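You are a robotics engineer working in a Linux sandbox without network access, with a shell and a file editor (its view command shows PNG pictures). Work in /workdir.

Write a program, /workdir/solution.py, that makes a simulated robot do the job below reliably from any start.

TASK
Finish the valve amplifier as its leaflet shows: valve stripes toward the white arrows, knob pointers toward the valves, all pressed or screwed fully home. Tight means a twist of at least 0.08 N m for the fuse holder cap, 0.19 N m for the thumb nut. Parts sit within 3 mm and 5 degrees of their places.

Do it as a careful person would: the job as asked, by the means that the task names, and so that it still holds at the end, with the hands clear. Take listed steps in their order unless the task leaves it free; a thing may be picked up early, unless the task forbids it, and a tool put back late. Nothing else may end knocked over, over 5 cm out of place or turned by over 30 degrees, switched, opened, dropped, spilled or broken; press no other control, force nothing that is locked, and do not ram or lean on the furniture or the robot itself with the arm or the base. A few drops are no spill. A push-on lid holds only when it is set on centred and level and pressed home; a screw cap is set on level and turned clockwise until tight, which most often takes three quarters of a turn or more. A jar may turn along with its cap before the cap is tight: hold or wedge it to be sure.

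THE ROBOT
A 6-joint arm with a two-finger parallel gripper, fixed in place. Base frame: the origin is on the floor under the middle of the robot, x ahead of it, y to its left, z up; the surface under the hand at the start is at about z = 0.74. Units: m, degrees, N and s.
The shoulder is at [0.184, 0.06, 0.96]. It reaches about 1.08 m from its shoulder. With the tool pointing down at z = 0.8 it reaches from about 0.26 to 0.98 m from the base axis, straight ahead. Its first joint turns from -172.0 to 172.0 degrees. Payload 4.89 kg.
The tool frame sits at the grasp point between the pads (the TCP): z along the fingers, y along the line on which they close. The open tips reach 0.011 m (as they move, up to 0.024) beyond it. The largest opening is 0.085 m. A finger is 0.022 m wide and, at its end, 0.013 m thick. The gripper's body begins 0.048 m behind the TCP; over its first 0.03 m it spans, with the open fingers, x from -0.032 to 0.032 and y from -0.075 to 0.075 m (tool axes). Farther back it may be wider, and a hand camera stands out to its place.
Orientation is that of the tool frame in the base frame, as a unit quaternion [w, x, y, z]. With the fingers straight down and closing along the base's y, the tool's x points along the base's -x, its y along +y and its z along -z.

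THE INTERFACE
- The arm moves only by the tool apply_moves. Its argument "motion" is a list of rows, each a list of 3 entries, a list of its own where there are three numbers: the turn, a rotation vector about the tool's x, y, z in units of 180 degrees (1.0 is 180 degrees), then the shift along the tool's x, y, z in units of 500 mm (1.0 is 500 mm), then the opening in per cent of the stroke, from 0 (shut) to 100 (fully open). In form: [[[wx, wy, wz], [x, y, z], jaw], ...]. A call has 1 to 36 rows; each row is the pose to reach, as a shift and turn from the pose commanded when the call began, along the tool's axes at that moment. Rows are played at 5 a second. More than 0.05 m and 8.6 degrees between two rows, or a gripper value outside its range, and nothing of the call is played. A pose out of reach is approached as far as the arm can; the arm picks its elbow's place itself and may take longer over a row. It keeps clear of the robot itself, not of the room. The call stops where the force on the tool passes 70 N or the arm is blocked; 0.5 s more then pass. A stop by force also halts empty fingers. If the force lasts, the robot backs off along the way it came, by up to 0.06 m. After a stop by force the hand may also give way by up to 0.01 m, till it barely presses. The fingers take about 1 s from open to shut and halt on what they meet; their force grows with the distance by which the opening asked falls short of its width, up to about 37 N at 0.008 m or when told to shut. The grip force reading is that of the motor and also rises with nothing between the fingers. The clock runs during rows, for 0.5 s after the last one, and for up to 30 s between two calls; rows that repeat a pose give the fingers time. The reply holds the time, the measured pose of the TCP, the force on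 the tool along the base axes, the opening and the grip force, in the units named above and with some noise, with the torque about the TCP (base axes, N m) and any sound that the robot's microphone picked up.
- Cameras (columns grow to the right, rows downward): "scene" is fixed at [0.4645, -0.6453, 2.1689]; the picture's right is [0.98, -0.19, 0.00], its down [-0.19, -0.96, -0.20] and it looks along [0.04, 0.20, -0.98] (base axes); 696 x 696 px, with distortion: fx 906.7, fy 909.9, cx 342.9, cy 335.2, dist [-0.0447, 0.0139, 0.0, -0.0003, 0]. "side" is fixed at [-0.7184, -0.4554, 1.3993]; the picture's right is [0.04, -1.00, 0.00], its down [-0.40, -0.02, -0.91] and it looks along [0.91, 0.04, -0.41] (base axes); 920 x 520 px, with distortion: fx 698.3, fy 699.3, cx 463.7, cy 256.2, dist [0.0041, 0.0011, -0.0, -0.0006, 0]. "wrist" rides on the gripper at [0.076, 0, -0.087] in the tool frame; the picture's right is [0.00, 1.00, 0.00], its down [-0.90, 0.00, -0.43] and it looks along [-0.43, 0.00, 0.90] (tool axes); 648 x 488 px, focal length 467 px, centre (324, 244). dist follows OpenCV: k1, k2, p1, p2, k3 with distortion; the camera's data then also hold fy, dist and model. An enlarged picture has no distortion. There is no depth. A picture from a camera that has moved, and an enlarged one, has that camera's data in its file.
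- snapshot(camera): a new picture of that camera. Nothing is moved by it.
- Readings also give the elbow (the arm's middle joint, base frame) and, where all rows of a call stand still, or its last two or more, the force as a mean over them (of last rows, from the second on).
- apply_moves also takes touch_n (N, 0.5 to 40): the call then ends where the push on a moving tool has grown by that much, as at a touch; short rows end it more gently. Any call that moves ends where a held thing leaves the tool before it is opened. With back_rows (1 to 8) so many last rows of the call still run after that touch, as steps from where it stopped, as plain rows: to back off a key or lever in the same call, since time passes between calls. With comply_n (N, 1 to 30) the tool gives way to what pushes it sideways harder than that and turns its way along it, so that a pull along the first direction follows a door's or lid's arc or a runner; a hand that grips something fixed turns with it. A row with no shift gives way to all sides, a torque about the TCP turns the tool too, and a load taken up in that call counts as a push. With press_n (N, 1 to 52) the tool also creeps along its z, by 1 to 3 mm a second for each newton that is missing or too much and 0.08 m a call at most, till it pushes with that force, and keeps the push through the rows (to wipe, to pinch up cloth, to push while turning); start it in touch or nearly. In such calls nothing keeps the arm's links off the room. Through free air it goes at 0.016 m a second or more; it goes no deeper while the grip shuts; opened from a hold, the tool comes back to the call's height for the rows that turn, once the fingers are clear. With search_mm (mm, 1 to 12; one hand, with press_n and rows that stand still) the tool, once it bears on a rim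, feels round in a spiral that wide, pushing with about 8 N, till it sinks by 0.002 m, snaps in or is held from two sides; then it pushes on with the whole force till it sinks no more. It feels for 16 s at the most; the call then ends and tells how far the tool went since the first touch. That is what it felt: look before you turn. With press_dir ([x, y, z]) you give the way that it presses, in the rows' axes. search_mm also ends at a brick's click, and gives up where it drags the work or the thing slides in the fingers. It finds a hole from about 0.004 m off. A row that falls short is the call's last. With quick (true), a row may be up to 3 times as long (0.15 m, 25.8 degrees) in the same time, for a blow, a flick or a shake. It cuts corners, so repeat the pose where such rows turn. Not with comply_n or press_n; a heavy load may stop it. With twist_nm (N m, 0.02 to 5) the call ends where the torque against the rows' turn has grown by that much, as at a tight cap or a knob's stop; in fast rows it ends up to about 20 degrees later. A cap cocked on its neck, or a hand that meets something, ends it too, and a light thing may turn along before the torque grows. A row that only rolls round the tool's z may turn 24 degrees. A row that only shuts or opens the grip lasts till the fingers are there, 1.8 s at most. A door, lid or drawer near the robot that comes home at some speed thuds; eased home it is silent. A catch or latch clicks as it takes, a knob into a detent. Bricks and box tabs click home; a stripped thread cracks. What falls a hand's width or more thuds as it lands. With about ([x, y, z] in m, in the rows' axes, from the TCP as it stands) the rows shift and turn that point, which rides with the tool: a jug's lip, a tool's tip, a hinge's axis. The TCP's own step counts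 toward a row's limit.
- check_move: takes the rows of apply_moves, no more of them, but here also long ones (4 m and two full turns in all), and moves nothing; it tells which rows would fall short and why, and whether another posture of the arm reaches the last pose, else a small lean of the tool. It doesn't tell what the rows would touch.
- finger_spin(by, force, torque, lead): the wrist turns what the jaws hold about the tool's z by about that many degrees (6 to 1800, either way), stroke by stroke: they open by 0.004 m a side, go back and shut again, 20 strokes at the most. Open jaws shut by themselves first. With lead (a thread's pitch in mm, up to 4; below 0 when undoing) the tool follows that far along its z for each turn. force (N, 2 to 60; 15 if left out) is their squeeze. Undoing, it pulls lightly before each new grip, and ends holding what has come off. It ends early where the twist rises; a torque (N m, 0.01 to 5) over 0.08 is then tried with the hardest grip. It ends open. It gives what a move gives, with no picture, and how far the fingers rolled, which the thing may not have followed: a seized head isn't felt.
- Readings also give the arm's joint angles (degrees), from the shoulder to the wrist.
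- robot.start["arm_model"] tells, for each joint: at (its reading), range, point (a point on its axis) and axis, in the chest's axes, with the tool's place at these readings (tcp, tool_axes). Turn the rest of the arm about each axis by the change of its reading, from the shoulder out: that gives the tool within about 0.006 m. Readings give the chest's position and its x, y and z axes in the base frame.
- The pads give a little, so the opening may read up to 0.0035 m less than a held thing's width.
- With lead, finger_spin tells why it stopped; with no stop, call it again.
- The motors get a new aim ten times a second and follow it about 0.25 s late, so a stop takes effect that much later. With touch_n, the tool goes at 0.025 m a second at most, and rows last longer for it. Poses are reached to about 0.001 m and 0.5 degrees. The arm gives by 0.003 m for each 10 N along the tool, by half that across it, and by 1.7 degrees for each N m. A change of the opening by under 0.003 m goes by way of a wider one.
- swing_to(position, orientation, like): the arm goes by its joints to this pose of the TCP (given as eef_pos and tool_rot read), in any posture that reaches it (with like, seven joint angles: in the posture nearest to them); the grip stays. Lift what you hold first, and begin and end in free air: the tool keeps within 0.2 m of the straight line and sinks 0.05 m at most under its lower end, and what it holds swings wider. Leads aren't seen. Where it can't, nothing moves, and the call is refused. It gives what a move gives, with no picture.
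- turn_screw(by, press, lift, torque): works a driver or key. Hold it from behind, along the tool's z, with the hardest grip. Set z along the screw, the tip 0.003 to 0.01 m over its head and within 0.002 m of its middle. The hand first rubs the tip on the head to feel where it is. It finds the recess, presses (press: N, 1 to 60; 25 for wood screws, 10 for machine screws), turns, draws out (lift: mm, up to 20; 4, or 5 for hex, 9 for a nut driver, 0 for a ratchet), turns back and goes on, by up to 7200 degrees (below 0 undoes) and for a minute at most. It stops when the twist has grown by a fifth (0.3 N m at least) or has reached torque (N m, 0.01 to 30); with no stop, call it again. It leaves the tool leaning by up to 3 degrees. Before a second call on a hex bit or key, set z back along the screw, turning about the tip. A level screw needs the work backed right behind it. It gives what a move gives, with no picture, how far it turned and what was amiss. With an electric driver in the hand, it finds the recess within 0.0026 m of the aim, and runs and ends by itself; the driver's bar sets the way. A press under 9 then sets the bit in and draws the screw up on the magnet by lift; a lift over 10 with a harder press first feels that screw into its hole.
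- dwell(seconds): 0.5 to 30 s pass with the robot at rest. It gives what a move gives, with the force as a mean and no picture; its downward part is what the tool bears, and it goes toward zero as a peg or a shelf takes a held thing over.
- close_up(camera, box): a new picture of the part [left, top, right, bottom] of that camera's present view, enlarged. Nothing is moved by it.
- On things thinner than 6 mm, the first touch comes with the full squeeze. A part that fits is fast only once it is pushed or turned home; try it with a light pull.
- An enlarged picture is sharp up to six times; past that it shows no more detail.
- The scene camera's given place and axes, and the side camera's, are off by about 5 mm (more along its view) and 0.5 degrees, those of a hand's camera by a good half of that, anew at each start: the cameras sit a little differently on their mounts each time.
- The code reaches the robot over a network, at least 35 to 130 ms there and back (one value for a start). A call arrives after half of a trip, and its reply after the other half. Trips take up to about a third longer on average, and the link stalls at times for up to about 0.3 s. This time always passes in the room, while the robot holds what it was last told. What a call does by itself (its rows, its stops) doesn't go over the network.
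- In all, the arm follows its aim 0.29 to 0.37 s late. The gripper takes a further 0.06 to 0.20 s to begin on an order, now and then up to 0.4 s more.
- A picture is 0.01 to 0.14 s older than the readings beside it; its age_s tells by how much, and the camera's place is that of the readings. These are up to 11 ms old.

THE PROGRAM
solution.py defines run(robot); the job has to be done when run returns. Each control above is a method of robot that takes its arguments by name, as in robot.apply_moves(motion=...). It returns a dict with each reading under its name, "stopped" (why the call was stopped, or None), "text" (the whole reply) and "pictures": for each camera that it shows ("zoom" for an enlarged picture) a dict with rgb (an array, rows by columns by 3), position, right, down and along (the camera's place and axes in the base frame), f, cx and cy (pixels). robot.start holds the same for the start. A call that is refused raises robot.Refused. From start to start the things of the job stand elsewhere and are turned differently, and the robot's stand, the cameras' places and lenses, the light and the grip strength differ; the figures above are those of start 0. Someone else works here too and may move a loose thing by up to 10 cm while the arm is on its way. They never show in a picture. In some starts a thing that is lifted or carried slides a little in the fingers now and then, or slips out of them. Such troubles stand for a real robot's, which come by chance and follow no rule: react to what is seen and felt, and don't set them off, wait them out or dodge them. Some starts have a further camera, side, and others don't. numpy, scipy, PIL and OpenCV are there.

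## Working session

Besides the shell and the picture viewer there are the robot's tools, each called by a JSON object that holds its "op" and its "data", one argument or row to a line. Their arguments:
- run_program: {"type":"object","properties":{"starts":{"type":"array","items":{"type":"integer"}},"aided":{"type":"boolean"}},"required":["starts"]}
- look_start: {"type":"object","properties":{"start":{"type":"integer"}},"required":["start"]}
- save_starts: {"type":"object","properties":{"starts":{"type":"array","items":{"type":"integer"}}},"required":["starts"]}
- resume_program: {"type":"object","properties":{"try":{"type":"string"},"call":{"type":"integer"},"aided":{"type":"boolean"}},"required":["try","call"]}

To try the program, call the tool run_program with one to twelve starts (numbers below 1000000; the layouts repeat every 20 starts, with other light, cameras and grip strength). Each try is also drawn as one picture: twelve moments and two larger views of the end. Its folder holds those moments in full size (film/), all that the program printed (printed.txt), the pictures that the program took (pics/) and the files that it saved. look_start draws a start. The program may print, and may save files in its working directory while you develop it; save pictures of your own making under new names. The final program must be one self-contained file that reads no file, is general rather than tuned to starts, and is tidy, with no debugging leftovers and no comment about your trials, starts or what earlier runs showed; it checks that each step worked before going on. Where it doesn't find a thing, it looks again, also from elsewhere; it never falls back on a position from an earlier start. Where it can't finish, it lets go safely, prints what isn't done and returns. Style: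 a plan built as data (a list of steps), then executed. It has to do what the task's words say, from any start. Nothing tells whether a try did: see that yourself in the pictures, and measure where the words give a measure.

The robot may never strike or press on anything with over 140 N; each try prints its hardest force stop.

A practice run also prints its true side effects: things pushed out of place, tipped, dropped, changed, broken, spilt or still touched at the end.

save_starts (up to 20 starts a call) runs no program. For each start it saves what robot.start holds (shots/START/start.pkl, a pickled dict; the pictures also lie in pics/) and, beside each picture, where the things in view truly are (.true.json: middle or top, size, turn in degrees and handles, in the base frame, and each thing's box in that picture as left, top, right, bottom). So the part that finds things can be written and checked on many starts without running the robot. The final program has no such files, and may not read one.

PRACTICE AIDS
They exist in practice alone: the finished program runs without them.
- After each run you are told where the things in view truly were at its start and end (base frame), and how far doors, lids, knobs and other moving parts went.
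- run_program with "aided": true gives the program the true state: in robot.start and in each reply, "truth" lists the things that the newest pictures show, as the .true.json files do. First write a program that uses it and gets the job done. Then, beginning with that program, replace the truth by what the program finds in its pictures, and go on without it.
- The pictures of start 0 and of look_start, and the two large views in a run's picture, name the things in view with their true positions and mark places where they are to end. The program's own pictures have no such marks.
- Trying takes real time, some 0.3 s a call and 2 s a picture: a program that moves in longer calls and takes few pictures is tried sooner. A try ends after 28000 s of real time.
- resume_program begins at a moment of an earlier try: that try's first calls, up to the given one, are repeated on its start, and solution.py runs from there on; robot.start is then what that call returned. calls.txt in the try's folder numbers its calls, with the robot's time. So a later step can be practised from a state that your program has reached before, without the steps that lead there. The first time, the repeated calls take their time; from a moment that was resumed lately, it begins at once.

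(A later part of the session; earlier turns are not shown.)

```bash
cd /workdir && cat src/g_job.py
```

```text
# ---------------------------------------------------------------- handling the parts

class Grip:
    """How a kind of part is held and sent home.

    tips, width: the finger tips' height over the part's base, and the part's width there.
    seat: the base's height over the table when the part is home, or on the start of its thread.
    lead: how much higher it meets its fitting; below: how far it reaches down from its base.
    give: how far short of home a light touch may leave it once it has found its way in.
    push: the force in newtons under which it snaps home, if it does.
    mark: the direction that its stripe or pointer has to take, from the chassis' back.
    """

    def __init__(self, tips, width, seat, lead, below=0.0, give=3.5, push=None, mark=None):
        self.width, self.seat, self.lead, self.below = width, seat, lead, below
        self.give, self.push, self.mark = give, push, mark
        self.height = tips + tip_length(width)
        self.opening = min(width + 12.0, STROKE)


class Thread:
    """How far a part sinks until it is tight, the turn per row of a stroke, and the twist in N m that counts as tight."""

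    def __init__(self, depth, step, twist):
        self.depth, self.step, self.twist = depth, step, twist


KNOB_GRIP = Grip(9, 24, 65.5, 10.5, give=10.4, push=12, mark=0)
GRIPS = {SHORT_VALVE: Grip(28, 28, 76.5, 13, below=13, give=9.8, push=19, mark=180),
         TALL_VALVE: Grip(46, 32, 76.5, 13, below=13, give=9.8, push=19, mark=180),
         RECTIFIER: Grip(44, 42, 76.5, 13, below=13, give=9.8, push=19, mark=180),
         CAN: Grip(50, 38, 62, 79, give=7.0, push=10), RED_KNOB: KNOB_GRIP, BLACK_KNOB: KNOB_GRIP,
         JEWEL: Grip(6, 20, 62, 12, give=6.0, push=19), FUSE: Grip(19, 6, 65, 16),
         CAP: Grip(11, 22, 75, 22), NUT: Grip(3, 25.5, 195.5, 8), GUARD: Grip(2.5, 54, 175, 17, give=10.0)}
THREADS = {CAP: Thread(3.1, 4.0, 0.08), NUT: Thread(6.2, 8.0, 0.19)}
PITCH = 1.0
KNOBS = (RED_KNOB, BLACK_KNOB)
VALVES = (SHORT_VALVE, TALL_VALVE, RECTIFIER)
LEAST_ROOM, ENOUGH_ROOM, AMPLE_ROOM = 2.0, 5.0, 9.0
HOVER = 35.0
LIGHT_TOUCH, SEATED_TWIST = 4.0, 0.11
MARK_TOLERANCE = 4.0
STRAIGHT_VALVE = 0.46


def focus_height(kind):
    """The height over a part's base at which its telling edges are."""
    return 10.0 if kind in VALVES else kind.height if kind in (CAN, FUSE) else kind.height / 2


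def read_mark(view, kind, base, axes=np.eye(3)):
    return pointer(view, base, axes) if kind in KNOBS else stripe(view, kind, base, axes)


class Fitter:
    """Takes parts from the bench and fits them.

    `held` is the part in the hand, in the hand's upright axes; `source` is the place, heading and lean at which to put it back.
    `blocked` lists places and headings at which the hand met something unforeseen.
    """

    def __init__(self, robot):
        self.arm = Arm(robot)
        self.bench = Bench(self.arm)
        self.held = self.source = None
        self.blocked = []

    # ------------------------------------------------------------ choosing headings

    def room(self, kind, base, headings):
        """The room that the hand has at each heading, with a part of this kind at that place."""
        grip = GRIPS[kind]
        tcp, columns = base + UP * grip.height, self.bench.columns(base)
        room = np.array([clearance(columns, tcp, heading, grip.width, grip.opening) if self.arm.allows(tcp, heading) else -99.0
                         for heading in headings])
        for place, heading in self.blocked:
            if apart(place, base) < 10:
                room -= 20.0 * (abs(wrap(np.array(headings) - heading)) < 18)
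        return room

    def seat(self, kind, spot):
        return self.bench.chassis.world(*spot, GRIPS[kind].seat)

    def sight(self, kind, base, headings):
        """Whether the hand camera sees a part at that place from just above it, at each heading."""
        columns = self.bench.columns(base)
        return np.array([in_sight(columns, base + UP * (kind.height + HOVER), heading, base + UP * kind.height / 2)
                         for heading in headings])

    def best_heading(self, kind, base):
        headings = self.bench.back + np.arange(-180.0, 180.0, 5.0)
        room = self.room(kind, base, headings)
        best = np.argmax(np.minimum(room, AMPLE_ROOM) + 3 * self.sight(kind, base, headings) - 0.01 * abs(headings - self.bench.back))
        return room[best], headings[best]

    def way_to_take(self, part, spot):
        """The room that is left, and the heading at which to take a part so that it can also be fitted."""
        kind, grip = part.kind, GRIPS[part.kind]
        if grip.mark is None:
            return self.best_heading(kind, part.base)
        turns = np.arange(-165.0, 180.0, 30.0) if kind in KNOBS else np.arange(-70.0, 71.0, 5.0)
        headings = part.mark - grip.mark + turns
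        room = np.minimum(self.room(kind, part.base, headings), self.room(kind, self.seat(kind, spot), self.bench.back + turns))
        if kind in KNOBS:
            best = np.argmax(np.minimum(room, AMPLE_ROOM) + 3 * self.sight(kind, part.base, headings) - 0.01 * abs(turns))
        else:
            best = np.argmax(np.minimum(room, ENOUGH_ROOM) - 0.08 * abs(turns))
        return room[best], headings[best]

    def free_stroke(self, kind, base):
        """The widest clockwise stroke that the hand can sweep at a place: its first heading and its angle."""
        headings = self.bench.back + np.arange(180.0, -181.0, -2.5)
        runs, count = ndimage.label(self.room(kind, base, headings) > 3.0)
        if not count:
            raise Trouble('there is no room to turn the %s' % kind.name)
        widest = headings[runs == 1 + np.argmax(np.bincount(runs)[1:])]
        return widest[0], widest[0] - widest[-1]

    # ------------------------------------------------------------ taking and putting down

    def inspect(self, part, reach):
        """Looks closely at a part that stands under the hand."""
        kind = part.kind
        view = self.arm.look_at(part.base + UP * focus_height(kind), max(kind.radius, 10) + 12 + reach)
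        score, base = pinpoint(view, kind, part.base, reach)
        NOTE('inspect', kind.name, score, base - part.base, part=Part(kind, base))
        if score < kind.faint:
            raise Trouble('the %s is not where it was seen' % kind.name)
        part.base = base
        if GRIPS[kind].mark is not None:
            strength, mark = read_mark(view, kind, base)
            NOTE('mark', strength, mark, part.mark)
            if strength > 2 * FAINT_MARK:
                part.mark = mark
            elif part.mark is None:
                raise Trouble('the mark on the %s does not show' % kind.name)

    def take(self, kind, spot):
        arm, bench = self.arm, self.bench
        parts = [part for part in bench.parts if part.kind is kind and part.sure]
        if not parts:
            raise Trouble('no %s was found' % kind.name)
        part = max(parts, key=lambda p: self.best_heading(kind, p.base)[0]) if kind in LOOSE_STOCK else parts[0]
        part.sure, arm.jaw = False, GRIPS[kind].opening
        if kind in LOOSE_STOCK:
            bench.go(at_height(part.base, bench.table + bench.level), self.best_heading(kind, part.base)[1], ease=False)
            self.inspect(part, 6.0)
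        elif kind in VALVES:
            heading = max(part.mark + 180 + np.array([35.0, -35.0]), key=lambda h: abs(wrap(h - bench.rack.yaw)))
            bench.go(at_height(part.base, bench.table + 165), heading, ease=False)
            self.inspect(part, 3.0)
        room, heading = self.way_to_take(part, spot)
        NOTE('way', room, wrap(heading - bench.back))
        if room < LEAST_ROOM and kind in KNOBS:
            headings = part.mark + np.arange(15.0, 360.0, 30.0)
            self.grasp(part, headings[np.argmax(self.room(kind, part.base, headings))])
            base = self.roomy_spots()[0]
            part = self.put_down(base, self.best_heading(kind, base)[1])
            self.inspect(part, 4.0)
            room, heading = self.way_to_take(part, spot)
            NOTE('way', room, wrap(heading - bench.back))
        if room < 0:
            raise Trouble('there is no room to take the %s' % kind.name)
        self.grasp(part, heading)

    def approach(self, place, heading):
        """Goes to a place, straight if the hand is over it already."""
        if apart(self.arm.aim, place) < 5 and abs(wrap(heading - self.arm.heading)) < 5:
            self.arm.move(place, heading, step=10.0)
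        else:
            self.bench.go(place, heading)

    def close_on(self, kind, tcp, heading, lean=0.0):
        """Lowers the open fingers round a part and shuts them."""
        arm, grip = self.arm, GRIPS[kind]
        arm.settle(at_height(tcp, arm.aim[2]), heading, lean)
        if arm.feel(tcp, 6.0) > 3.0:
            self.blocked.append((tcp, heading))
            raise Trouble('the fingers met something beside the %s' % kind.name)
        arm.settle(tcp, heading, lean)
        arm.set_jaw(0.0, rows=2)
        if not -4.0 < arm.width - grip.width < 3.0:
            raise Trouble('the fingers missed the %s' % kind.name)

    def hold(self, part):
        """Notes that the fingers have shut on a part."""
        axes, grip = self.arm.upright, GRIPS[part.kind]
        mark = None if part.mark is None else part.mark - bearing(axes[:, 0])
        self.held = Part(part.kind, (part.base - self.arm.place) @ axes * [1, 0, 1], mark)
        self.bench.level = max(SAFE_LEVEL, POST_TOP + 20 + grip.height + grip.below)

    def grasp(self, part, heading):
        arm, bench, kind, grip = self.arm, self.bench, part.kind, GRIPS[part.kind]
        arm.jaw = grip.opening
        bench.go(part.base + UP * (kind.height + HOVER), heading)
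        self.inspect(part, 3.0)
        self.close_on(kind, part.base + UP * grip.height, heading)
        self.hold(part)
        self.source = (part.base, heading, 0.0)
        bench.parts.remove(part)
        if kind in LOOSE_STOCK:
            bench.vacated.append(part.base)
        self.measure_hold(kind, (3.0, 0.0), (0.0, 0.0))
        arm.move(arm.aim + UP * (grip.below + 20), step=6.0, ease=False)

    def measure_hold(self, kind, reach, doubt):
        """Finds from a picture how the part sits in the fingers: across them, along them and, if that matters, turned."""
        arm, held, axes = self.arm, self.held, self.arm.upright
        base = arm.place + axes @ held.base
        view = arm.look_at(base + UP * focus_height(kind), max(kind.radius, 10) + 14 + 0.4 * reach[1])
        score, shift = edge_fit(view, *contour(view, kind, base, axes), axes.T[[0, 2]], reach, doubt)
        base = base + shift
        if held.mark is not None:
            score, shift = edge_fit(view, *contour(view, kind, base, axes), axes.T, 1.5)
            base = base + shift
        if kind in VALVES and score < STRAIGHT_VALVE:
            score, base, axes = self.measure_swing(view, score, base)
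        NOTE('hold', kind.name, score, held.base, (base - arm.place) @ arm.upright - held.base, part=Part(kind, base))
        if score < kind.faint:
            raise Trouble('the %s does not sit straight in the fingers' % kind.name)
        held.base = (base - arm.place) @ arm.upright
        if held.mark is not None:
            strength, mark = read_mark(view, kind, base, axes)
            NOTE('mark', strength, wrap(mark), wrap(held.mark))
            if strength > FAINT_MARK and abs(wrap(mark - held.mark)) < 40:
                held.mark = mark

    def measure_swing(self, view, score, base):
        """The score, base and axes of a valve that may have swung between the pads.

        If it has swung too far to be fitted, the hand is to lean by as much as it puts it back.
        """
        arm, held = self.arm, self.held
        pads = UP * (11 - tip_length(GRIPS[held.kind].width))
        fits = [(score + 0.03, 0, base, arm.upright)]
        for swing in range(-28, 29, 4):
            for side in range(-4, 5, 2):
                axes = arm.upright @ Rotation.from_rotvec([side, swing, 0], degrees=True).as_matrix()
                base = arm.place + arm.upright @ pads + axes @ (held.base - pads)
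                for ways, reach in (([0, 2], (6.0, 1.0)), ([0, 1], 2.0), ([0, 2], (6.0, 8.0)), ([0, 1], 1.0)):
                    score, shift = edge_fit(view, *contour(view, held.kind, base, axes), axes.T[ways], reach)
                    base = base + shift
                fits.append((score - 0.003 * abs(swing), swing, base, axes))
        score, swing, base, axes = max(fits, key=lambda fit: fit[0])
        NOTE('swing', fits[0][0], score, swing, (base - arm.place) @ arm.upright)
        if abs(swing) >= 8 and score > held.kind.faint:
            held.base = Rotation.from_euler('y', -swing, degrees=True).apply((base - arm.place) @ arm.upright)
            self.source = (*self.source[:2], -swing)
            raise Trouble('the %s has swung in the fingers' % held.kind.name)
        return score, base, axes

    def holding(self):
        arm = self.arm
        return self.held is not None and not arm.slipped and arm.width > max(GRIPS[self.held.kind].width - 8.0, 1.5)

    def follow_slide(self):
        """Finds how far the held part has slid on the way."""
        kind = self.held.kind
        if not self.holding():
            raise Trouble('the %s slipped out of the fingers' % kind.name)
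        if kind is GUARD:
            self.measure_guard()
        else:
            self.measure_hold(BARE_FUSE if kind is FUSE else kind, (4.0, min(kind.height, 22.0)), (0.03, 0.008))

    def tcp_for(self, base, heading):
        return base - rot_z(heading) @ self.held.base

    def lower(self, home, give):
        """Lowers the held part until it is within `give` of the tool's place `home`, feeling for the way in.

        Gives that place as it was felt, or None if the part did not go in.
        """
        arm = self.arm
        arm.heard = ''
        for _ in range(2):
            left = arm.feel(home, LIGHT_TOUCH, 2.0 if self.held.kind is CAN else 1.0, beyond=4.0)
            NOTE('lowered', self.held.kind.name, left, arm.heard)
            if left < give or 'snap' in arm.heard:
                return home
            arm.search(8.0)
            NOTE('searched', arm.place - home, arm.heard)
            home = at_height(arm.place, home[2])
            if arm.place[2] - home[2] < give or 'snap' in arm.heard:
                return home
        return None

    def let_go(self, lean=0.0):
        """Opens the fingers and lifts them off the part."""
        arm, kind = self.arm, self.held.kind
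        clear = kind.height + self.held.base[2] + tip_length(GRIPS[kind].width) + 12
        self.held, self.bench.level = None, SAFE_LEVEL
        arm.set_jaw(GRIPS[kind].opening, rows=2)
        arm.move(arm.aim + UP * clear, lean=lean, step=10.0)

    def roomy_spots(self):
        """Spots among and between the places where parts have stood, the roomiest first."""
        bench = self.bench
        known = np.array([part.base for part in bench.parts if part.kind in LOOSE_STOCK] + bench.vacated)
        spots = np.unique(((known[:, None] + known) / 2).reshape(-1, 3), axis=0)
        columns = bench.columns(np.zeros(3))
        gaps = np.linalg.norm(spots[:, None, :2] - columns[:, :2], axis=2) - columns[:, 2] - 0.7 * (columns[:, 3] - bench.table).clip(0, 100)
        return spots[np.argsort(-gaps.min(1))]

    def put_down(self, base, heading, lean=0.0):
        """Sets the held part on the table or into a seat of the rack."""
        arm, bench, held = self.arm, self.bench, self.held
        tcp, sure = self.tcp_for(base, heading), held.sure
        bench.go(tcp + UP * 40, heading, lean)
        arm.settle(tcp + UP * 40, heading, lean)
        if held.kind in RACK_STOCK and base[2] > bench.table + 2:
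            sure = self.lower(tcp, 7.0) is not None and sure
        else:
            arm.feel(tcp, LIGHT_TOUCH, step=2.0, beyond=12.0)
        self.let_go(lean)
        part = Part(held.kind, base, None if held.mark is None else held.mark + heading, sure)
        if held.kind is GUARD:
            bench.guard = Frame(base, part.mark)
        else:
            bench.parts.append(part)
        return part

    # ------------------------------------------------------------ fitting

    def fit_heading(self, spot):
        kind, grip = self.held.kind, GRIPS[self.held.kind]
        if kind is GUARD:
            headings = self.bench.chassis.yaw - self.held.mark + np.array([0.0, 180.0])
            return min(headings, key=lambda h: abs(self.arm.wrist_turn(self.seat(kind, spot), h)))
        if kind in THREADS:
            return self.free_stroke(kind, self.seat(kind, spot) - UP * THREADS[kind].depth)[0]
        if grip.mark is None:
            return self.best_heading(kind, self.seat(kind, spot))[1]
        return self.bench.back + grip.mark - self.held.mark

    def set_on(self, spot):
        """Carries the held part to its fitting and lowers it into it. Gives the tool's place with the part home."""
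        arm, bench, kind, grip = self.arm, self.bench, self.held.kind, GRIPS[self.held.kind]
        seat, heading = self.seat(kind, spot), self.fit_heading(spot)
        if kind is not GUARD:
            bench.go(at_height(seat, bench.table + bench.level), bench.back if kind is NUT else heading, ease=False)
            bench.check_chassis()
        bench.go(self.tcp_for(seat, heading) + UP * (grip.lead + 24), heading)
        self.follow_slide()
        heading = self.fit_heading(spot)
        home = self.tcp_for(seat, heading)
        NOTE('room', self.room(kind, seat, [heading]), wrap(heading - bench.back))
        arm.move(home + UP * (grip.lead + 4), heading, step=4.0)
        arm.settle(home + UP * (grip.lead + 4), heading)
        home = self.lower(home, grip.give)
        if home is None:
            raise Trouble('the %s did not go in' % kind.name)
        return home

    def leave(self, base):
        """Leaves the held part on the chassis."""
        self.bench.fitted.append(Part(self.held.kind, self.bench.chassis.local(base)))
        self.let_go()

    def examine(self, kind, base):
        """How far a part stands above the place where it should be, and by how much its mark is off."""
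        arm, bench, grip = self.arm, self.bench, GRIPS[kind]
        if kind in VALVES:
            bench.face(base, bench.back, -12, 320)
        view = arm.look_at(base + UP * focus_height(kind), max(kind.radius, 10) + 18)
        reach, doubt = ((2.5, 3.0), (0.0, 0.0)) if kind is FUSE else ((2.5 if grip.push else 1.0, 14.0), (0.0, 0.005))
        score, shift = edge_fit(view, *contour(view, kind, base, np.eye(3)), np.array([arm.upright[:, 1], UP]), reach, doubt)
        strength, mark = (0.0, 0.0) if grip.mark is None else read_mark(view, kind, base + shift)
        NOTE('gap', kind.name, score, shift, strength, None if grip.mark is None else wrap(mark - bench.back - grip.mark), part=Part(kind, base + shift))
        if score < kind.faint:
            return np.inf, 0.0
        return shift[2], wrap(mark - bench.back - grip.mark) if strength > FAINT_MARK else 0.0

    def press(self, kind, base, heading):
        """Presses on a part's top with the shut fingers."""
        arm = self.arm
        top = base + UP * (kind.height + tip_length(0.0))
        self.approach(top + UP * 25, heading)
        arm.set_jaw(0.0)
        arm.feel(top, GRIPS[kind].push + 8, 1.0, beyond=12.0)
        arm.move(top + UP * 20, step=5.0)
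        arm.set_jaw(GRIPS[kind].opening)

    def take_off(self, base, heading):
        """Takes the part that was fitted last back into the hand."""
        arm, part = self.arm, self.bench.fitted[-1]
        kind, grip = part.kind, GRIPS[part.kind]
        arm.jaw = grip.opening
        self.approach(base + UP * (kind.height + HOVER), heading)
        self.close_on(kind, base + UP * grip.height, heading)
        self.bench.fitted.pop()
        self.hold(Part(kind, base, None if grip.mark is None else self.bench.back + grip.mark))
        arm.feel(arm.aim + UP * (grip.lead + 10), 30.0, 1.0, way=UP)
        self.follow_slide()

    def push_on(self, kind, spot):
        arm, grip, seat = self.arm, GRIPS[kind], self.seat(kind, spot)
        self.take(kind, spot)
        home = self.set_on(spot)
        heading = arm.heading
        if grip.push is not None and 'snap' not in arm.heard:
            arm.feel(home, grip.push, 1.0, beyond=0.33 * grip.push + 5)
            NOTE('pushed', kind.name, arm.place - home, arm.heard)
        arm.move(at_height(home, arm.place[2]), ease=False)
        self.leave(seat)
        gap, twist = self.examine(kind, seat)
        for _ in range(2):
            if grip.push is not None and 'snap' not in arm.heard and gap < np.inf:
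                self.press(kind, seat, heading)
                gap, twist = self.examine(kind, seat)
        home = 'snap' in arm.heard or gap < (1.5 if grip.push else 4.0)
        if not home or abs(twist) > MARK_TOLERANCE or FORCE(kind):
            self.take_off(seat, heading)
            raise Trouble('the %s did not sit right' % kind.name)

    def regrip(self, kind, place, heading):
        arm = self.arm
        arm.set_jaw(GRIPS[kind].width + 8)
        arm.move(place, heading, ease=False)
        arm.settle(place, heading)
        arm.set_jaw(0.0)
        if abs(arm.width - GRIPS[kind].width) > 3.0:
            raise Trouble('the %s is not on its thread' % kind.name)

    def tighten(self, thread, sweep):
        """Turns on in small steps and stops under load. Tells whether the wrist felt the twist that counts as tight."""
        twists = []
        while len(twists) < min(sweep, 100.0) / 2.0 and max(twists, default=0.0) < thread.twist + 0.07:
            self.arm.turn(2.0, 2.0)
            twists.append(self.arm.twist)
        NOTE('tighten', (100 * np.array(twists)).astype(int))
        return twists[-1] >= thread.twist + 0.07 or np.mean(sorted(twists)[-5:]) > thread.twist + 0.03

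    def screw_on(self, kind, spot):
        arm, bench, grip, thread = self.arm, self.bench, GRIPS[kind], THREADS[kind]
        tight = self.seat(kind, spot) - UP * thread.depth
        self.take(kind, spot)
        first, sweep = self.free_stroke(kind, tight)
        NOTE('stroke', wrap(first - bench.back), sweep)
        self.set_on(spot)
        self.held.base = -UP * grip.height
        turned, seated = 0.0, False
        while True:
            roll = arm.roll
            if seated and self.tighten(thread, sweep):
                break
            left = max(thread.depth - PITCH * turned / 360, 0.0)
            seated = not seated and not arm.turn(sweep, thread.step, min(PITCH * sweep / 360, left), twist_nm=SEATED_TWIST)
            turned += arm.roll - roll
            if turned > 360 * (thread.depth / PITCH + 3):
                raise Trouble('the %s does not get tight' % kind.name)
            self.regrip(kind, tight + UP * (grip.height + max(thread.depth - PITCH * turned / 360, 0.0)), first)
        NOTE('seated', kind.name, turned, arm.heard)
        self.leave(tight)
        if self.examine(kind, tight)[0] > 2.0 and turned < 300 * thread.depth / PITCH:
            raise Trouble('the %s is tight but not home' % kind.name)

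    def measure_guard(self):
        hand, view = Frame(self.arm.place, bearing(self.arm.upright[:, 0])), self.arm.look()
        guard = Frame(hand.world(*self.held.base) - UP * 4, hand.yaw + self.held.mark)
        _, shift = edge_fit(view, *(guard.world(*edges.T) for edges in GUARD_EDGES), hand.axes.T[[0, 2]], (4.0, 7.0))
        score, guard = fit_frame(view, Frame(guard.origin + shift, guard.yaw), *GUARD_EDGES, reach=2.5)
        NOTE('hold guard', score, hand.local(guard.origin), wrap(guard.yaw - hand.yaw))
        if score < 0.45:
            raise Trouble('the guard does not sit straight in the fingers')
        self.held = Part(GUARD, hand.local(guard.origin), wrap(guard.yaw - hand.yaw))

    def take_guard(self):
        arm, bench, grip = self.arm, self.bench, GRIPS[GUARD]
        if bench.guard is None:
            raise Trouble('the guard was not found')
        middle = bench.guard.origin
        across = min(bench.guard.yaw + np.array([90.0, -90.0]), key=lambda h: abs(arm.wrist_turn(middle, h)))
        _, guard = find_guard(bench.see(middle + UP * GUARD_TOP, across, 5, 400), bench.guard, 120, range(-40, 41, 4))
        guard = Frame(guard.origin, min((guard.yaw, guard.yaw + 180), key=lambda h: abs(arm.wrist_turn(middle, h))))
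        arm.jaw = grip.opening
        bench.go(guard.world(0, 0, grip.height + 40), guard.yaw)
        score, guard = fit_frame(arm.look(), guard, *GUARD_EDGES)
        NOTE('guard', score)
        if score < 0.5:
            raise Trouble('the guard is not where it was seen')
        self.close_on(GUARD, guard.world(0, 0, grip.height), guard.yaw)
        self.hold(Part(GUARD, guard.origin, guard.yaw))
        self.source, bench.guard = (guard.origin, guard.yaw, 0.0), None
        arm.move(arm.aim + UP * 30, step=5.0, ease=False)

    def lay_on(self, kind, spot):
        bench, seat = self.bench, Frame(self.seat(kind, spot), self.bench.chassis.yaw)
        bench.check_chassis()
        self.take_guard()
        self.set_on(spot)
        self.leave(seat.origin)
        score, guard = fit_frame(bench.see(seat.origin, bench.back, 15, 330), seat, *GUARD_EDGES)
        NOTE('guard on', score, seat.local(guard.origin), wrap(guard.yaw - seat.yaw))
        if score < 0.45 or apart(guard.origin, seat.origin) > 2.5:
            raise Trouble('the guard does not lie on its posts')
```

```bash
cd /workdir && cat src/e_arm.py src/i_plan.py; cat dev/dbg.py; cat /tmp/e.py
```

```text
# ---------------------------------------------------------------- the arm

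STROKE = 85.0
WRIST_LIMIT, SWING_LIMIT, INNER_REACH = 165.0, 103.0, 300.0
ARM_LENGTH, WRIST_LENGTH, WRIST_ASIDE, WRIST_AHEAD = 817.0, 242.0, 134.0, 100.0
EASE = np.array([16.0, 10.0, 7.0, 5.0, 4.0, 3.0, 2.0, 1.0, 0.0])


def cover_fingers(view, place, axes, width):
    tip = tip_length(width)
    for side in (-1, 1):
        pad = box_corners((-11.5, width / 2 - 0.3, tip - 38), (11.5, width / 2 + 8, tip + 0.5))
        link = box_corners((-16, width / 2 - 0.3, tip - 62), (16, width / 2 + 32, tip - 40))
        cover(view, place + (np.vstack([pad, link]) * [1, side, 1]) @ axes.T)


class Arm:
    """Moves the tool to poses of the base frame and takes pictures with the hand camera."""

    def __init__(self, robot):
        self.robot = robot
        self.mount = np.zeros(6)
        self.bias = np.zeros(3)
        self.offsets = []
        self.heard = ''
        self.read(robot.start)
        self.jaw = min(self.width, STROKE)
        self.resume()
        model = robot.start['arm_model']
        chest = np.array(robot.start['chest axes']).T
        self.pivot = 1000.0 * (robot.start['chest position'] + chest @ model['point'][0])

    def wrist_joints(self, place, axes):
        """The middles of the wrist's three joints with the tool at this pose, from the hand to the forearm."""
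        last = place - WRIST_LENGTH * axes[:, 2]
        spread = np.degrees(np.arccos(WRIST_ASIDE / max(apart(last, self.pivot), WRIST_ASIDE)))
        aside = direction(bearing(last - self.pivot) + spread)
        second = last - WRIST_AHEAD * unit(np.cross(axes[:, 2], aside))
        return np.array([last, second, second - WRIST_ASIDE * aside])

    def spare_reach(self, place, axes):
        """How far the elbow is from being stretched out with the tool at this pose."""
        return ARM_LENGTH - np.linalg.norm(self.wrist_joints(place, axes)[-1] - self.pivot)

    def within_reach(self, place, axes):
        """The place, shifted as far as is needed to keep the elbow bent and the arm off the robot's body."""
        place = np.array(place, float)
        for _ in range(100):
            last, second, first = self.wrist_joints(place, axes)
            outward, swing = bearing(last - self.pivot), wrap(bearing(second - first) - 90.0)
            if self.spare_reach(place, axes) < 10:
                place -= 5 * direction(outward)
            elif apart(last, self.pivot) < INNER_REACH:
                place += 5 * direction(outward)
            elif abs(swing) > SWING_LIMIT:
                place -= 5 * np.sign(swing) * direction(outward + 90.0)
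            else:
                break
        return place

    def read(self, reply):
        self.reply = reply
        w, x, y, z = reply['tool_rot']
        self.axes = Rotation.from_quat([x, y, z, w]).as_matrix()
        self.place = 1000.0 * np.array(reply['eef_pos']) - self.bias
        self.force = np.array(reply['contact_force'])
        self.twist = reply['wrist_torque'][2]
        self.roll = reply['joint angles'][-1]
        self.width = 1000.0 * reply['gripper_width']
        lines = reply.get('text', '').splitlines()
        self.stopped = reply.get('stopped') or ' '.join(line for line in lines if line.startswith('out of reach'))
        self.slipped = 'left the tool' in self.stopped
        self.heard += ''.join(line + ' ' for line in lines if line.startswith('heard'))

    def resume(self):
        """Takes the measured pose as the commanded one."""
        self.aim, self.aim_axes = self.place.copy(), self.axes.copy()

    def wrist_turn(self, place, heading):
        """The last joint's angle at such a pose, not wrapped beyond what the shortest turn gives."""
        swing = wrap(bearing(place - self.pivot) - bearing(self.place - self.pivot))
        return wrap(self.roll + swing - (heading - self.heading))

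    def allows(self, place, heading):
        return abs(self.wrist_turn(place, heading)) < WRIST_LIMIT

    @property
    def upright(self):
        """The hand's axes with z up and x along the heading."""
        return self.axes * [-1, 1, -1]

    @property
    def heading(self):
        return bearing(self.aim_axes[:, 1]) - 90.0

    @property
    def lean(self):
        return float(np.degrees(np.arcsin(self.aim_axes[2, 0])))

    def play(self, poses, **options):
        """Runs through poses (place, axes), in as many calls as they need. False if a call was stopped."""
        for first in range(0, len(poses), 36):
            part = poses[first:first + 36]
            rows = [[list(Rotation.from_matrix(self.aim_axes.T @ axes).as_rotvec() / np.pi),
                     list(self.aim_axes.T @ (place - self.aim) / 500.0),
                     float(np.clip(100.0 * self.jaw / STROKE, 0.0, 100.0))] for place, axes in part]
            self.read(self.robot.apply_moves(motion=rows, **options))
            if self.stopped:
                self.resume()
                if self.slipped:
                    raise Trouble('the part slipped out of the fingers')
                return False
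            self.aim, self.aim_axes = part[-1]
        return True

    def route(self, stops, step=45.0, ease=True):
        """Poses along straight lines through stops (place, heading, lean), easing into the last."""
        poses = []
        here = np.r_[self.aim, 0.0, self.lean]
        for k, (place, heading, lean) in enumerate(stops):
            swing = wrap(bearing(place - self.pivot) - bearing(self.place - self.pivot))
            there = np.r_[place, self.roll + swing - self.wrist_turn(place, heading), lean]
            length = np.linalg.norm(there[:3] - here[:3])
            tail = EASE[EASE < length] / length if ease and k == len(stops) - 1 and length > 2 else np.zeros(1)
            count = int(max(1, np.ceil(length / step), np.ceil(np.linalg.norm(there[3:] - here[3:]) / 8.0)))
            if length < 0.01 and np.allclose(there, here, atol=0.01) and k < len(stops) - 1:
                continue
            for j, share in enumerate(np.r_[np.arange(1, count + 1) / count * (1 - tail[0]), 1 - tail[1:]]):
                turn = here[3:] + (there[3:] - here[3:]) * min((j + 1) / count, 1.0)
                poses.append((here[:3] + share * (there[:3] - here[:3]), pointing_down(self.heading + turn[0], turn[1])))
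            here = there
        return poses

    def move(self, place=None, heading=None, lean=0.0, step=45.0, ease=True, **options):
        stop = (self.aim if place is None else np.array(place, float), self.heading if heading is None else heading, lean)
        return self.play(self.route([stop], step, ease), **options)

    def climb(self, place, heading, lean, level):
        """Stops from a place up to a level: straight up as far as the arm reaches, then drawn inward."""
        axes = pointing_down(heading, lean)
        top = at_height(place, level)
        while top[2] > place[2] and self.spare_reach(top, axes) < 10:
            top[2] -= 5
        return [(top, heading, lean), (self.within_reach(at_height(place, level), axes), heading, lean)]

    def travel(self, place, heading, lean=0.0, level=None, ease=True):
        """Up to a safe level, across, and down to the place, where the tool comes to rest."""
        level = max(level, place[2])
        stops = self.climb(self.aim, self.heading, self.lean, level) if self.aim[2] < level - 1 else []
        if place[2] < level - 1:
            stops += self.climb(place, heading, lean, level)[::-1]
        poses = []
        for there, axes in self.route(stops + [(np.array(place, float), heading, lean)], ease=ease):
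            there = self.within_reach(there, axes) if there[2] > level - 1 else there
            here = poses[-1][0] if poses else self.aim
            if np.linalg.norm(there - here) > 49:
                poses.append(((here + there) / 2, axes))
            poses.append((there, axes))
        if not self.play(poses if ease else poses + poses[-1:] * 3):
            raise Trouble('the arm was stopped on its way: ' + self.stopped)

    def feel(self, place, force, step=4.0, beyond=0.0, way=-UP):
        """Goes straight down to a place, and that far beyond it, until something resists with that force.

        A stop short of the place is tried again, as long as that gains ground. Gives the way that is left.
        """
        axes = self.aim_axes
        left = np.inf
        for _ in range(6):
            length = (place - self.aim) @ way
            start, span = place - length * way, max(length + beyond, 0.0)
            count = int(np.ceil(span / step)) + 1
            free = self.play([(start + way * span * k / count, axes) for k in range(1, count + 1)], touch_n=force)
            before, left = left, (place - self.place) @ way
            if free or left < 1.5 or before - left < 0.5:
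                break
        return left

    def settle(self, place, heading, lean=0.0):
        """Nudges the tool until it reads the pose."""
        axes = pointing_down(heading, lean)
        for _ in range(6):
            error = place - self.place
            turn = Rotation.from_matrix(axes @ self.axes.T).as_rotvec(degrees=True)
            if abs(error[:2]).max() < 0.55 and abs(error[2]) < 1.1 and abs(turn).max() < 0.6:
                break
            nudge = Rotation.from_rotvec(np.clip(0.6 * turn * (abs(turn) > 0.3), -4, 4), degrees=True).as_matrix()
            self.play([(self.aim + np.clip(0.6 * error, -10, 10), nudge @ self.aim_axes)])
        self.aim, self.aim_axes = np.array(place, float), axes

    def set_jaw(self, width, rows=1):
        self.jaw = width
        return self.play([(self.aim, self.aim_axes)] * rows)

    def search(self, force):
        """Feels round in a spiral until the held part sinks into its fitting."""
        self.play([(self.aim, self.aim_axes)] * 2, press_n=force, search_mm=5.0, press_dir=list(-UP @ self.aim_axes))
        self.resume()

    def turn(self, angle, step, sink=0.0, **options):
        """Turns the tool clockwise while it sinks by that much. False if it was stopped."""
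        shares = np.linspace(0, 1, int(np.ceil(angle / step)) + 1)[1:]
        return self.play([(self.aim - UP * sink * k, pointing_down(self.heading - angle * k)) for k in shares], **options)

    def look(self, box=None):
        """A picture of the hand camera, enlarged if a box is given."""
        if box is None:
            picture = self.robot.snapshot(camera='wrist')['pictures']['wrist']
        else:
            picture = self.robot.close_up(camera='wrist', box=[int(v) for v in box])['pictures']['zoom']
        self.offsets.append((self.axes, 1000.0 * (np.array(self.reply['eef_pos']) - picture['position'])))
        view = View(picture, self.mount)
        cover_fingers(view, self.place, self.axes, self.width)
        return view

    def look_at(self, middle, radius):
        """An enlarged picture of a ball in space."""
        lens = self.robot.start['pictures']['wrist']
        local = (middle - self.place) @ self.axes - CAMERA_PLACE
        down, right, along = Rotation.from_euler('y', CAMERA_LEAN, degrees=True).apply(local) * [-1, 1, 1]
        size = np.array(lens['rgb'].shape[1::-1])
        half = size * np.clip(lens['f'] * radius / along / size[1], 0.1, 0.5)
        centre = np.clip(lens['f'] * np.array([right, down]) / along + [lens['cx'], lens['cy']], half, size - half)
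        return self.look(np.r_[centre - half, centre + half])

    def learn_bias(self):
        """The pose reading has a small fixed offset against the camera's place; turning the tool reveals it."""
        rows = np.vstack([np.hstack([np.eye(3), -axes]) for axes, _ in self.offsets] + [0.05 * np.eye(6)])
        values = np.concatenate([offset + axes @ CAMERA_PLACE for axes, offset in self.offsets] + [np.zeros(6)])
        bias = np.linalg.lstsq(rows, values, rcond=None)[0][:3]
        self.aim = self.aim + self.bias - bias
        self.bias = bias
        self.read(self.reply)


def viewpoint(target, heading, lean, distance):
    """The tool's place from which the hand camera has the target in its middle at that distance."""
    axes = pointing_down(heading, lean)
    sight = axes @ [-np.sin(np.radians(CAMERA_LEAN)), 0.0, np.cos(np.radians(CAMERA_LEAN))]
    return np.asarray(target) - distance * sight - axes @ CAMERA_PLACE


# ---------------------------------------------------------------- the plan

ATTEMPTS = 6
# The leaflet's steps as (action, part, place on the chassis, name of the place).
PLAN = [
    (Fitter.push_on, SHORT_VALVE, SOCKETS[0], 'socket 1'),
    (Fitter.push_on, SHORT_VALVE, SOCKETS[1], 'socket 2'),
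    (Fitter.push_on, TALL_VALVE, SOCKETS[2], 'socket 3'),
    (Fitter.push_on, TALL_VALVE, SOCKETS[3], 'socket 4'),
    (Fitter.push_on, RECTIFIER, SOCKETS[4], 'socket 5'),
    (Fitter.push_on, CAN, SOCKETS[0], 'valve 1'),
    (Fitter.push_on, CAN, SOCKETS[1], 'valve 2'),
    (Fitter.push_on, RED_KNOB, SHAFTS[0], 'shaft 1'),
    (Fitter.push_on, BLACK_KNOB, SHAFTS[1], 'shaft 2'),
    (Fitter.push_on, BLACK_KNOB, SHAFTS[2], 'shaft 3'),
    (Fitter.push_on, RED_KNOB, SHAFTS[3], 'shaft 4'),
    (Fitter.push_on, JEWEL, LAMP, 'the lamp'),
    (Fitter.push_on, FUSE, HOLDER, 'the fuse holder'),
    (Fitter.screw_on, CAP, HOLDER, 'the fuse holder'),
    (Fitter.lay_on, GUARD, (0.0, 0.0), 'the posts'),
    (Fitter.screw_on, NUT, POSTS[0], 'the left post'),
    (Fitter.screw_on, NUT, POSTS[1], 'the right post'),
]


def carry_out(fitter, action, kind, spot):
    """Does one step. After a trouble it clears the hand, looks again and has another go."""
    fitted = len(fitter.bench.fitted)
    for attempt in range(ATTEMPTS):
        NOTE('==', kind.name, attempt)
        try:
            if attempt:
                fitter.recover(kind)
            fitter.make_ready(kind)
            return action(fitter, kind, spot)
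        except Trouble as trouble:
            print('%s: %s' % (kind.name, trouble))
            NOTE('!!', trouble)
            if len(fitter.bench.fitted) > fitted:
                break
    raise Trouble('the %s could not be fitted' % kind.name)


def run(robot):
    fitter, steps = Rescuer(robot), list(PLAN)
    try:
        fitter.bench.survey()
        while steps:
            carry_out(fitter, *steps[0][:3])
            steps.pop(0)
    except Exception as trouble:
        print('Stopped: %s' % trouble)
        NOTE(traceback.format_exc())
    try:
        fitter.clear_hand()
    except Exception as trouble:
        print('The hand may not be clear: %s' % trouble)
    for _, kind, _, place in steps:
        print('Not done: the %s on %s' % (kind.name, place))
    if not steps:
        print('The amplifier is finished.')


import pickle, time, inspect as _inspect, traceback
np.set_printoptions(precision=1, suppress=True, linewidth=200)
_log = open('log.txt', 'w')
_G = {'n': 0, 'truth': None, 'bench': None}
def LOG(*a): print(*a, file=_log, flush=True)
def _fmt(v): return '%.2f' % v if isinstance(v, (float, np.floating)) else v
def _who(depth=2): return '<'.join(f.function for f in _inspect.stack(0)[depth:depth + 4] if f.function not in ('run', '<module>', '<listcomp>', '<lambda>', 'play', '_read', '_look'))
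def NOTE(*a, part=None):
    extra = []
    if part is not None and _G['truth']:
        near = [t for t in _G['truth'] if 'chassis' not in t['name'] and np.hypot(*(np.array(t['centre'][:2]) * 1000 - part.base[:2])) < 15 and t['name'].split()[-1] == part.kind.name.split()[-1]]
        for t in near[:1]:
            extra = ['| truth', np.array(t['centre'][:2]) * 1000 - _G['arm'].bias[:2] - part.base[:2], 'top %.1f' % (1000 * t['foot_top_z'][1] - part.base[2] - part.kind.height), 'yaw', t['yaw'], 'tilt', t['tilt']]
    LOG('  *', *[_fmt(v) for v in a], *extra)
_SKIP = ('clock','eef_pos','tool_rot','contact_force','wrist_torque','gripper_width','grip_force','joint angles','elbow','chest position','chest axes','mean force',"joints allow a turn about the tool's z of",'truth')
def SAY(a, tag):
    r = a.reply; extra = [l[:130] for l in r['text'].split('\n') if l.split(':')[0] not in _SKIP]
    b = _G['bench']; ch = b.chassis if b is not None else None
    p = ch.local(a.place) if ch is not None else a.place
    LOG(tag, 't', r['clock'], p, 'h %.1f' % wrap(bearing(a.axes[:, 1]) - 90 - (ch.yaw + 90 if ch is not None else 0)), 'F', a.force, 'Tz', r['wrist_torque'][2], 'w %.1f' % a.width, r['grip_force'], extra or '')
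_read0, _look0, _bench0 = Arm.read, Arm.look, Bench.__init__
def _read(self, reply):
    new = reply is not getattr(self, 'reply', None)
    _read0(self, reply); _G['arm'] = self
    if new and not _G.get('quiet'): SAY(self, _who())
class _Spy:
    def __init__(self, robot): self._r = robot
    def __getattr__(self, name):
        f = getattr(self._r, name)
        if name not in ('snapshot', 'close_up'): return f
        def g(**kw):
            r = f(**kw); _G['truth'] = r.get('truth'); return r
        return g
def _look(self, box=None):
    if not isinstance(self.robot, _Spy): self.robot = _Spy(self.robot)
    view = _look0(self, box); tag = _who()
    p = {k: v for k, v in view.picture.items() if k != 'rgb'}
    b = _G['bench']; ch = b.chassis
    _meta = open('meta%02d.pks' % (_G['n'] // 50), 'ab')
    pickle.dump(dict(p, png=cv2.imencode('.png', view.rgb)[1], tag=tag, tool=self.place.copy(), axes=self.axes.copy(), mount=self.mount.copy(), bias=self.bias.copy(), width=self.width, clock=self.reply['clock'], truth=_G['truth'], chassis=None if ch is None else (ch.origin, ch.yaw)), _meta); _meta.close()
    LOG('  # picture', _G['n'], tag); _G['n'] += 1
    return view
def _bench(self, arm): _bench0(self, arm); _G['bench'] = self
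Arm.read, Arm.look, Bench.__init__ = _read, _look, _bench
def sub(f, a, b, n=1):
    p='/workdir/src/'+f; s=open(p).read(); assert s.count(a)==n, (f, a, s.count(a)); open(p,'w').write(s.replace(a,b))
```

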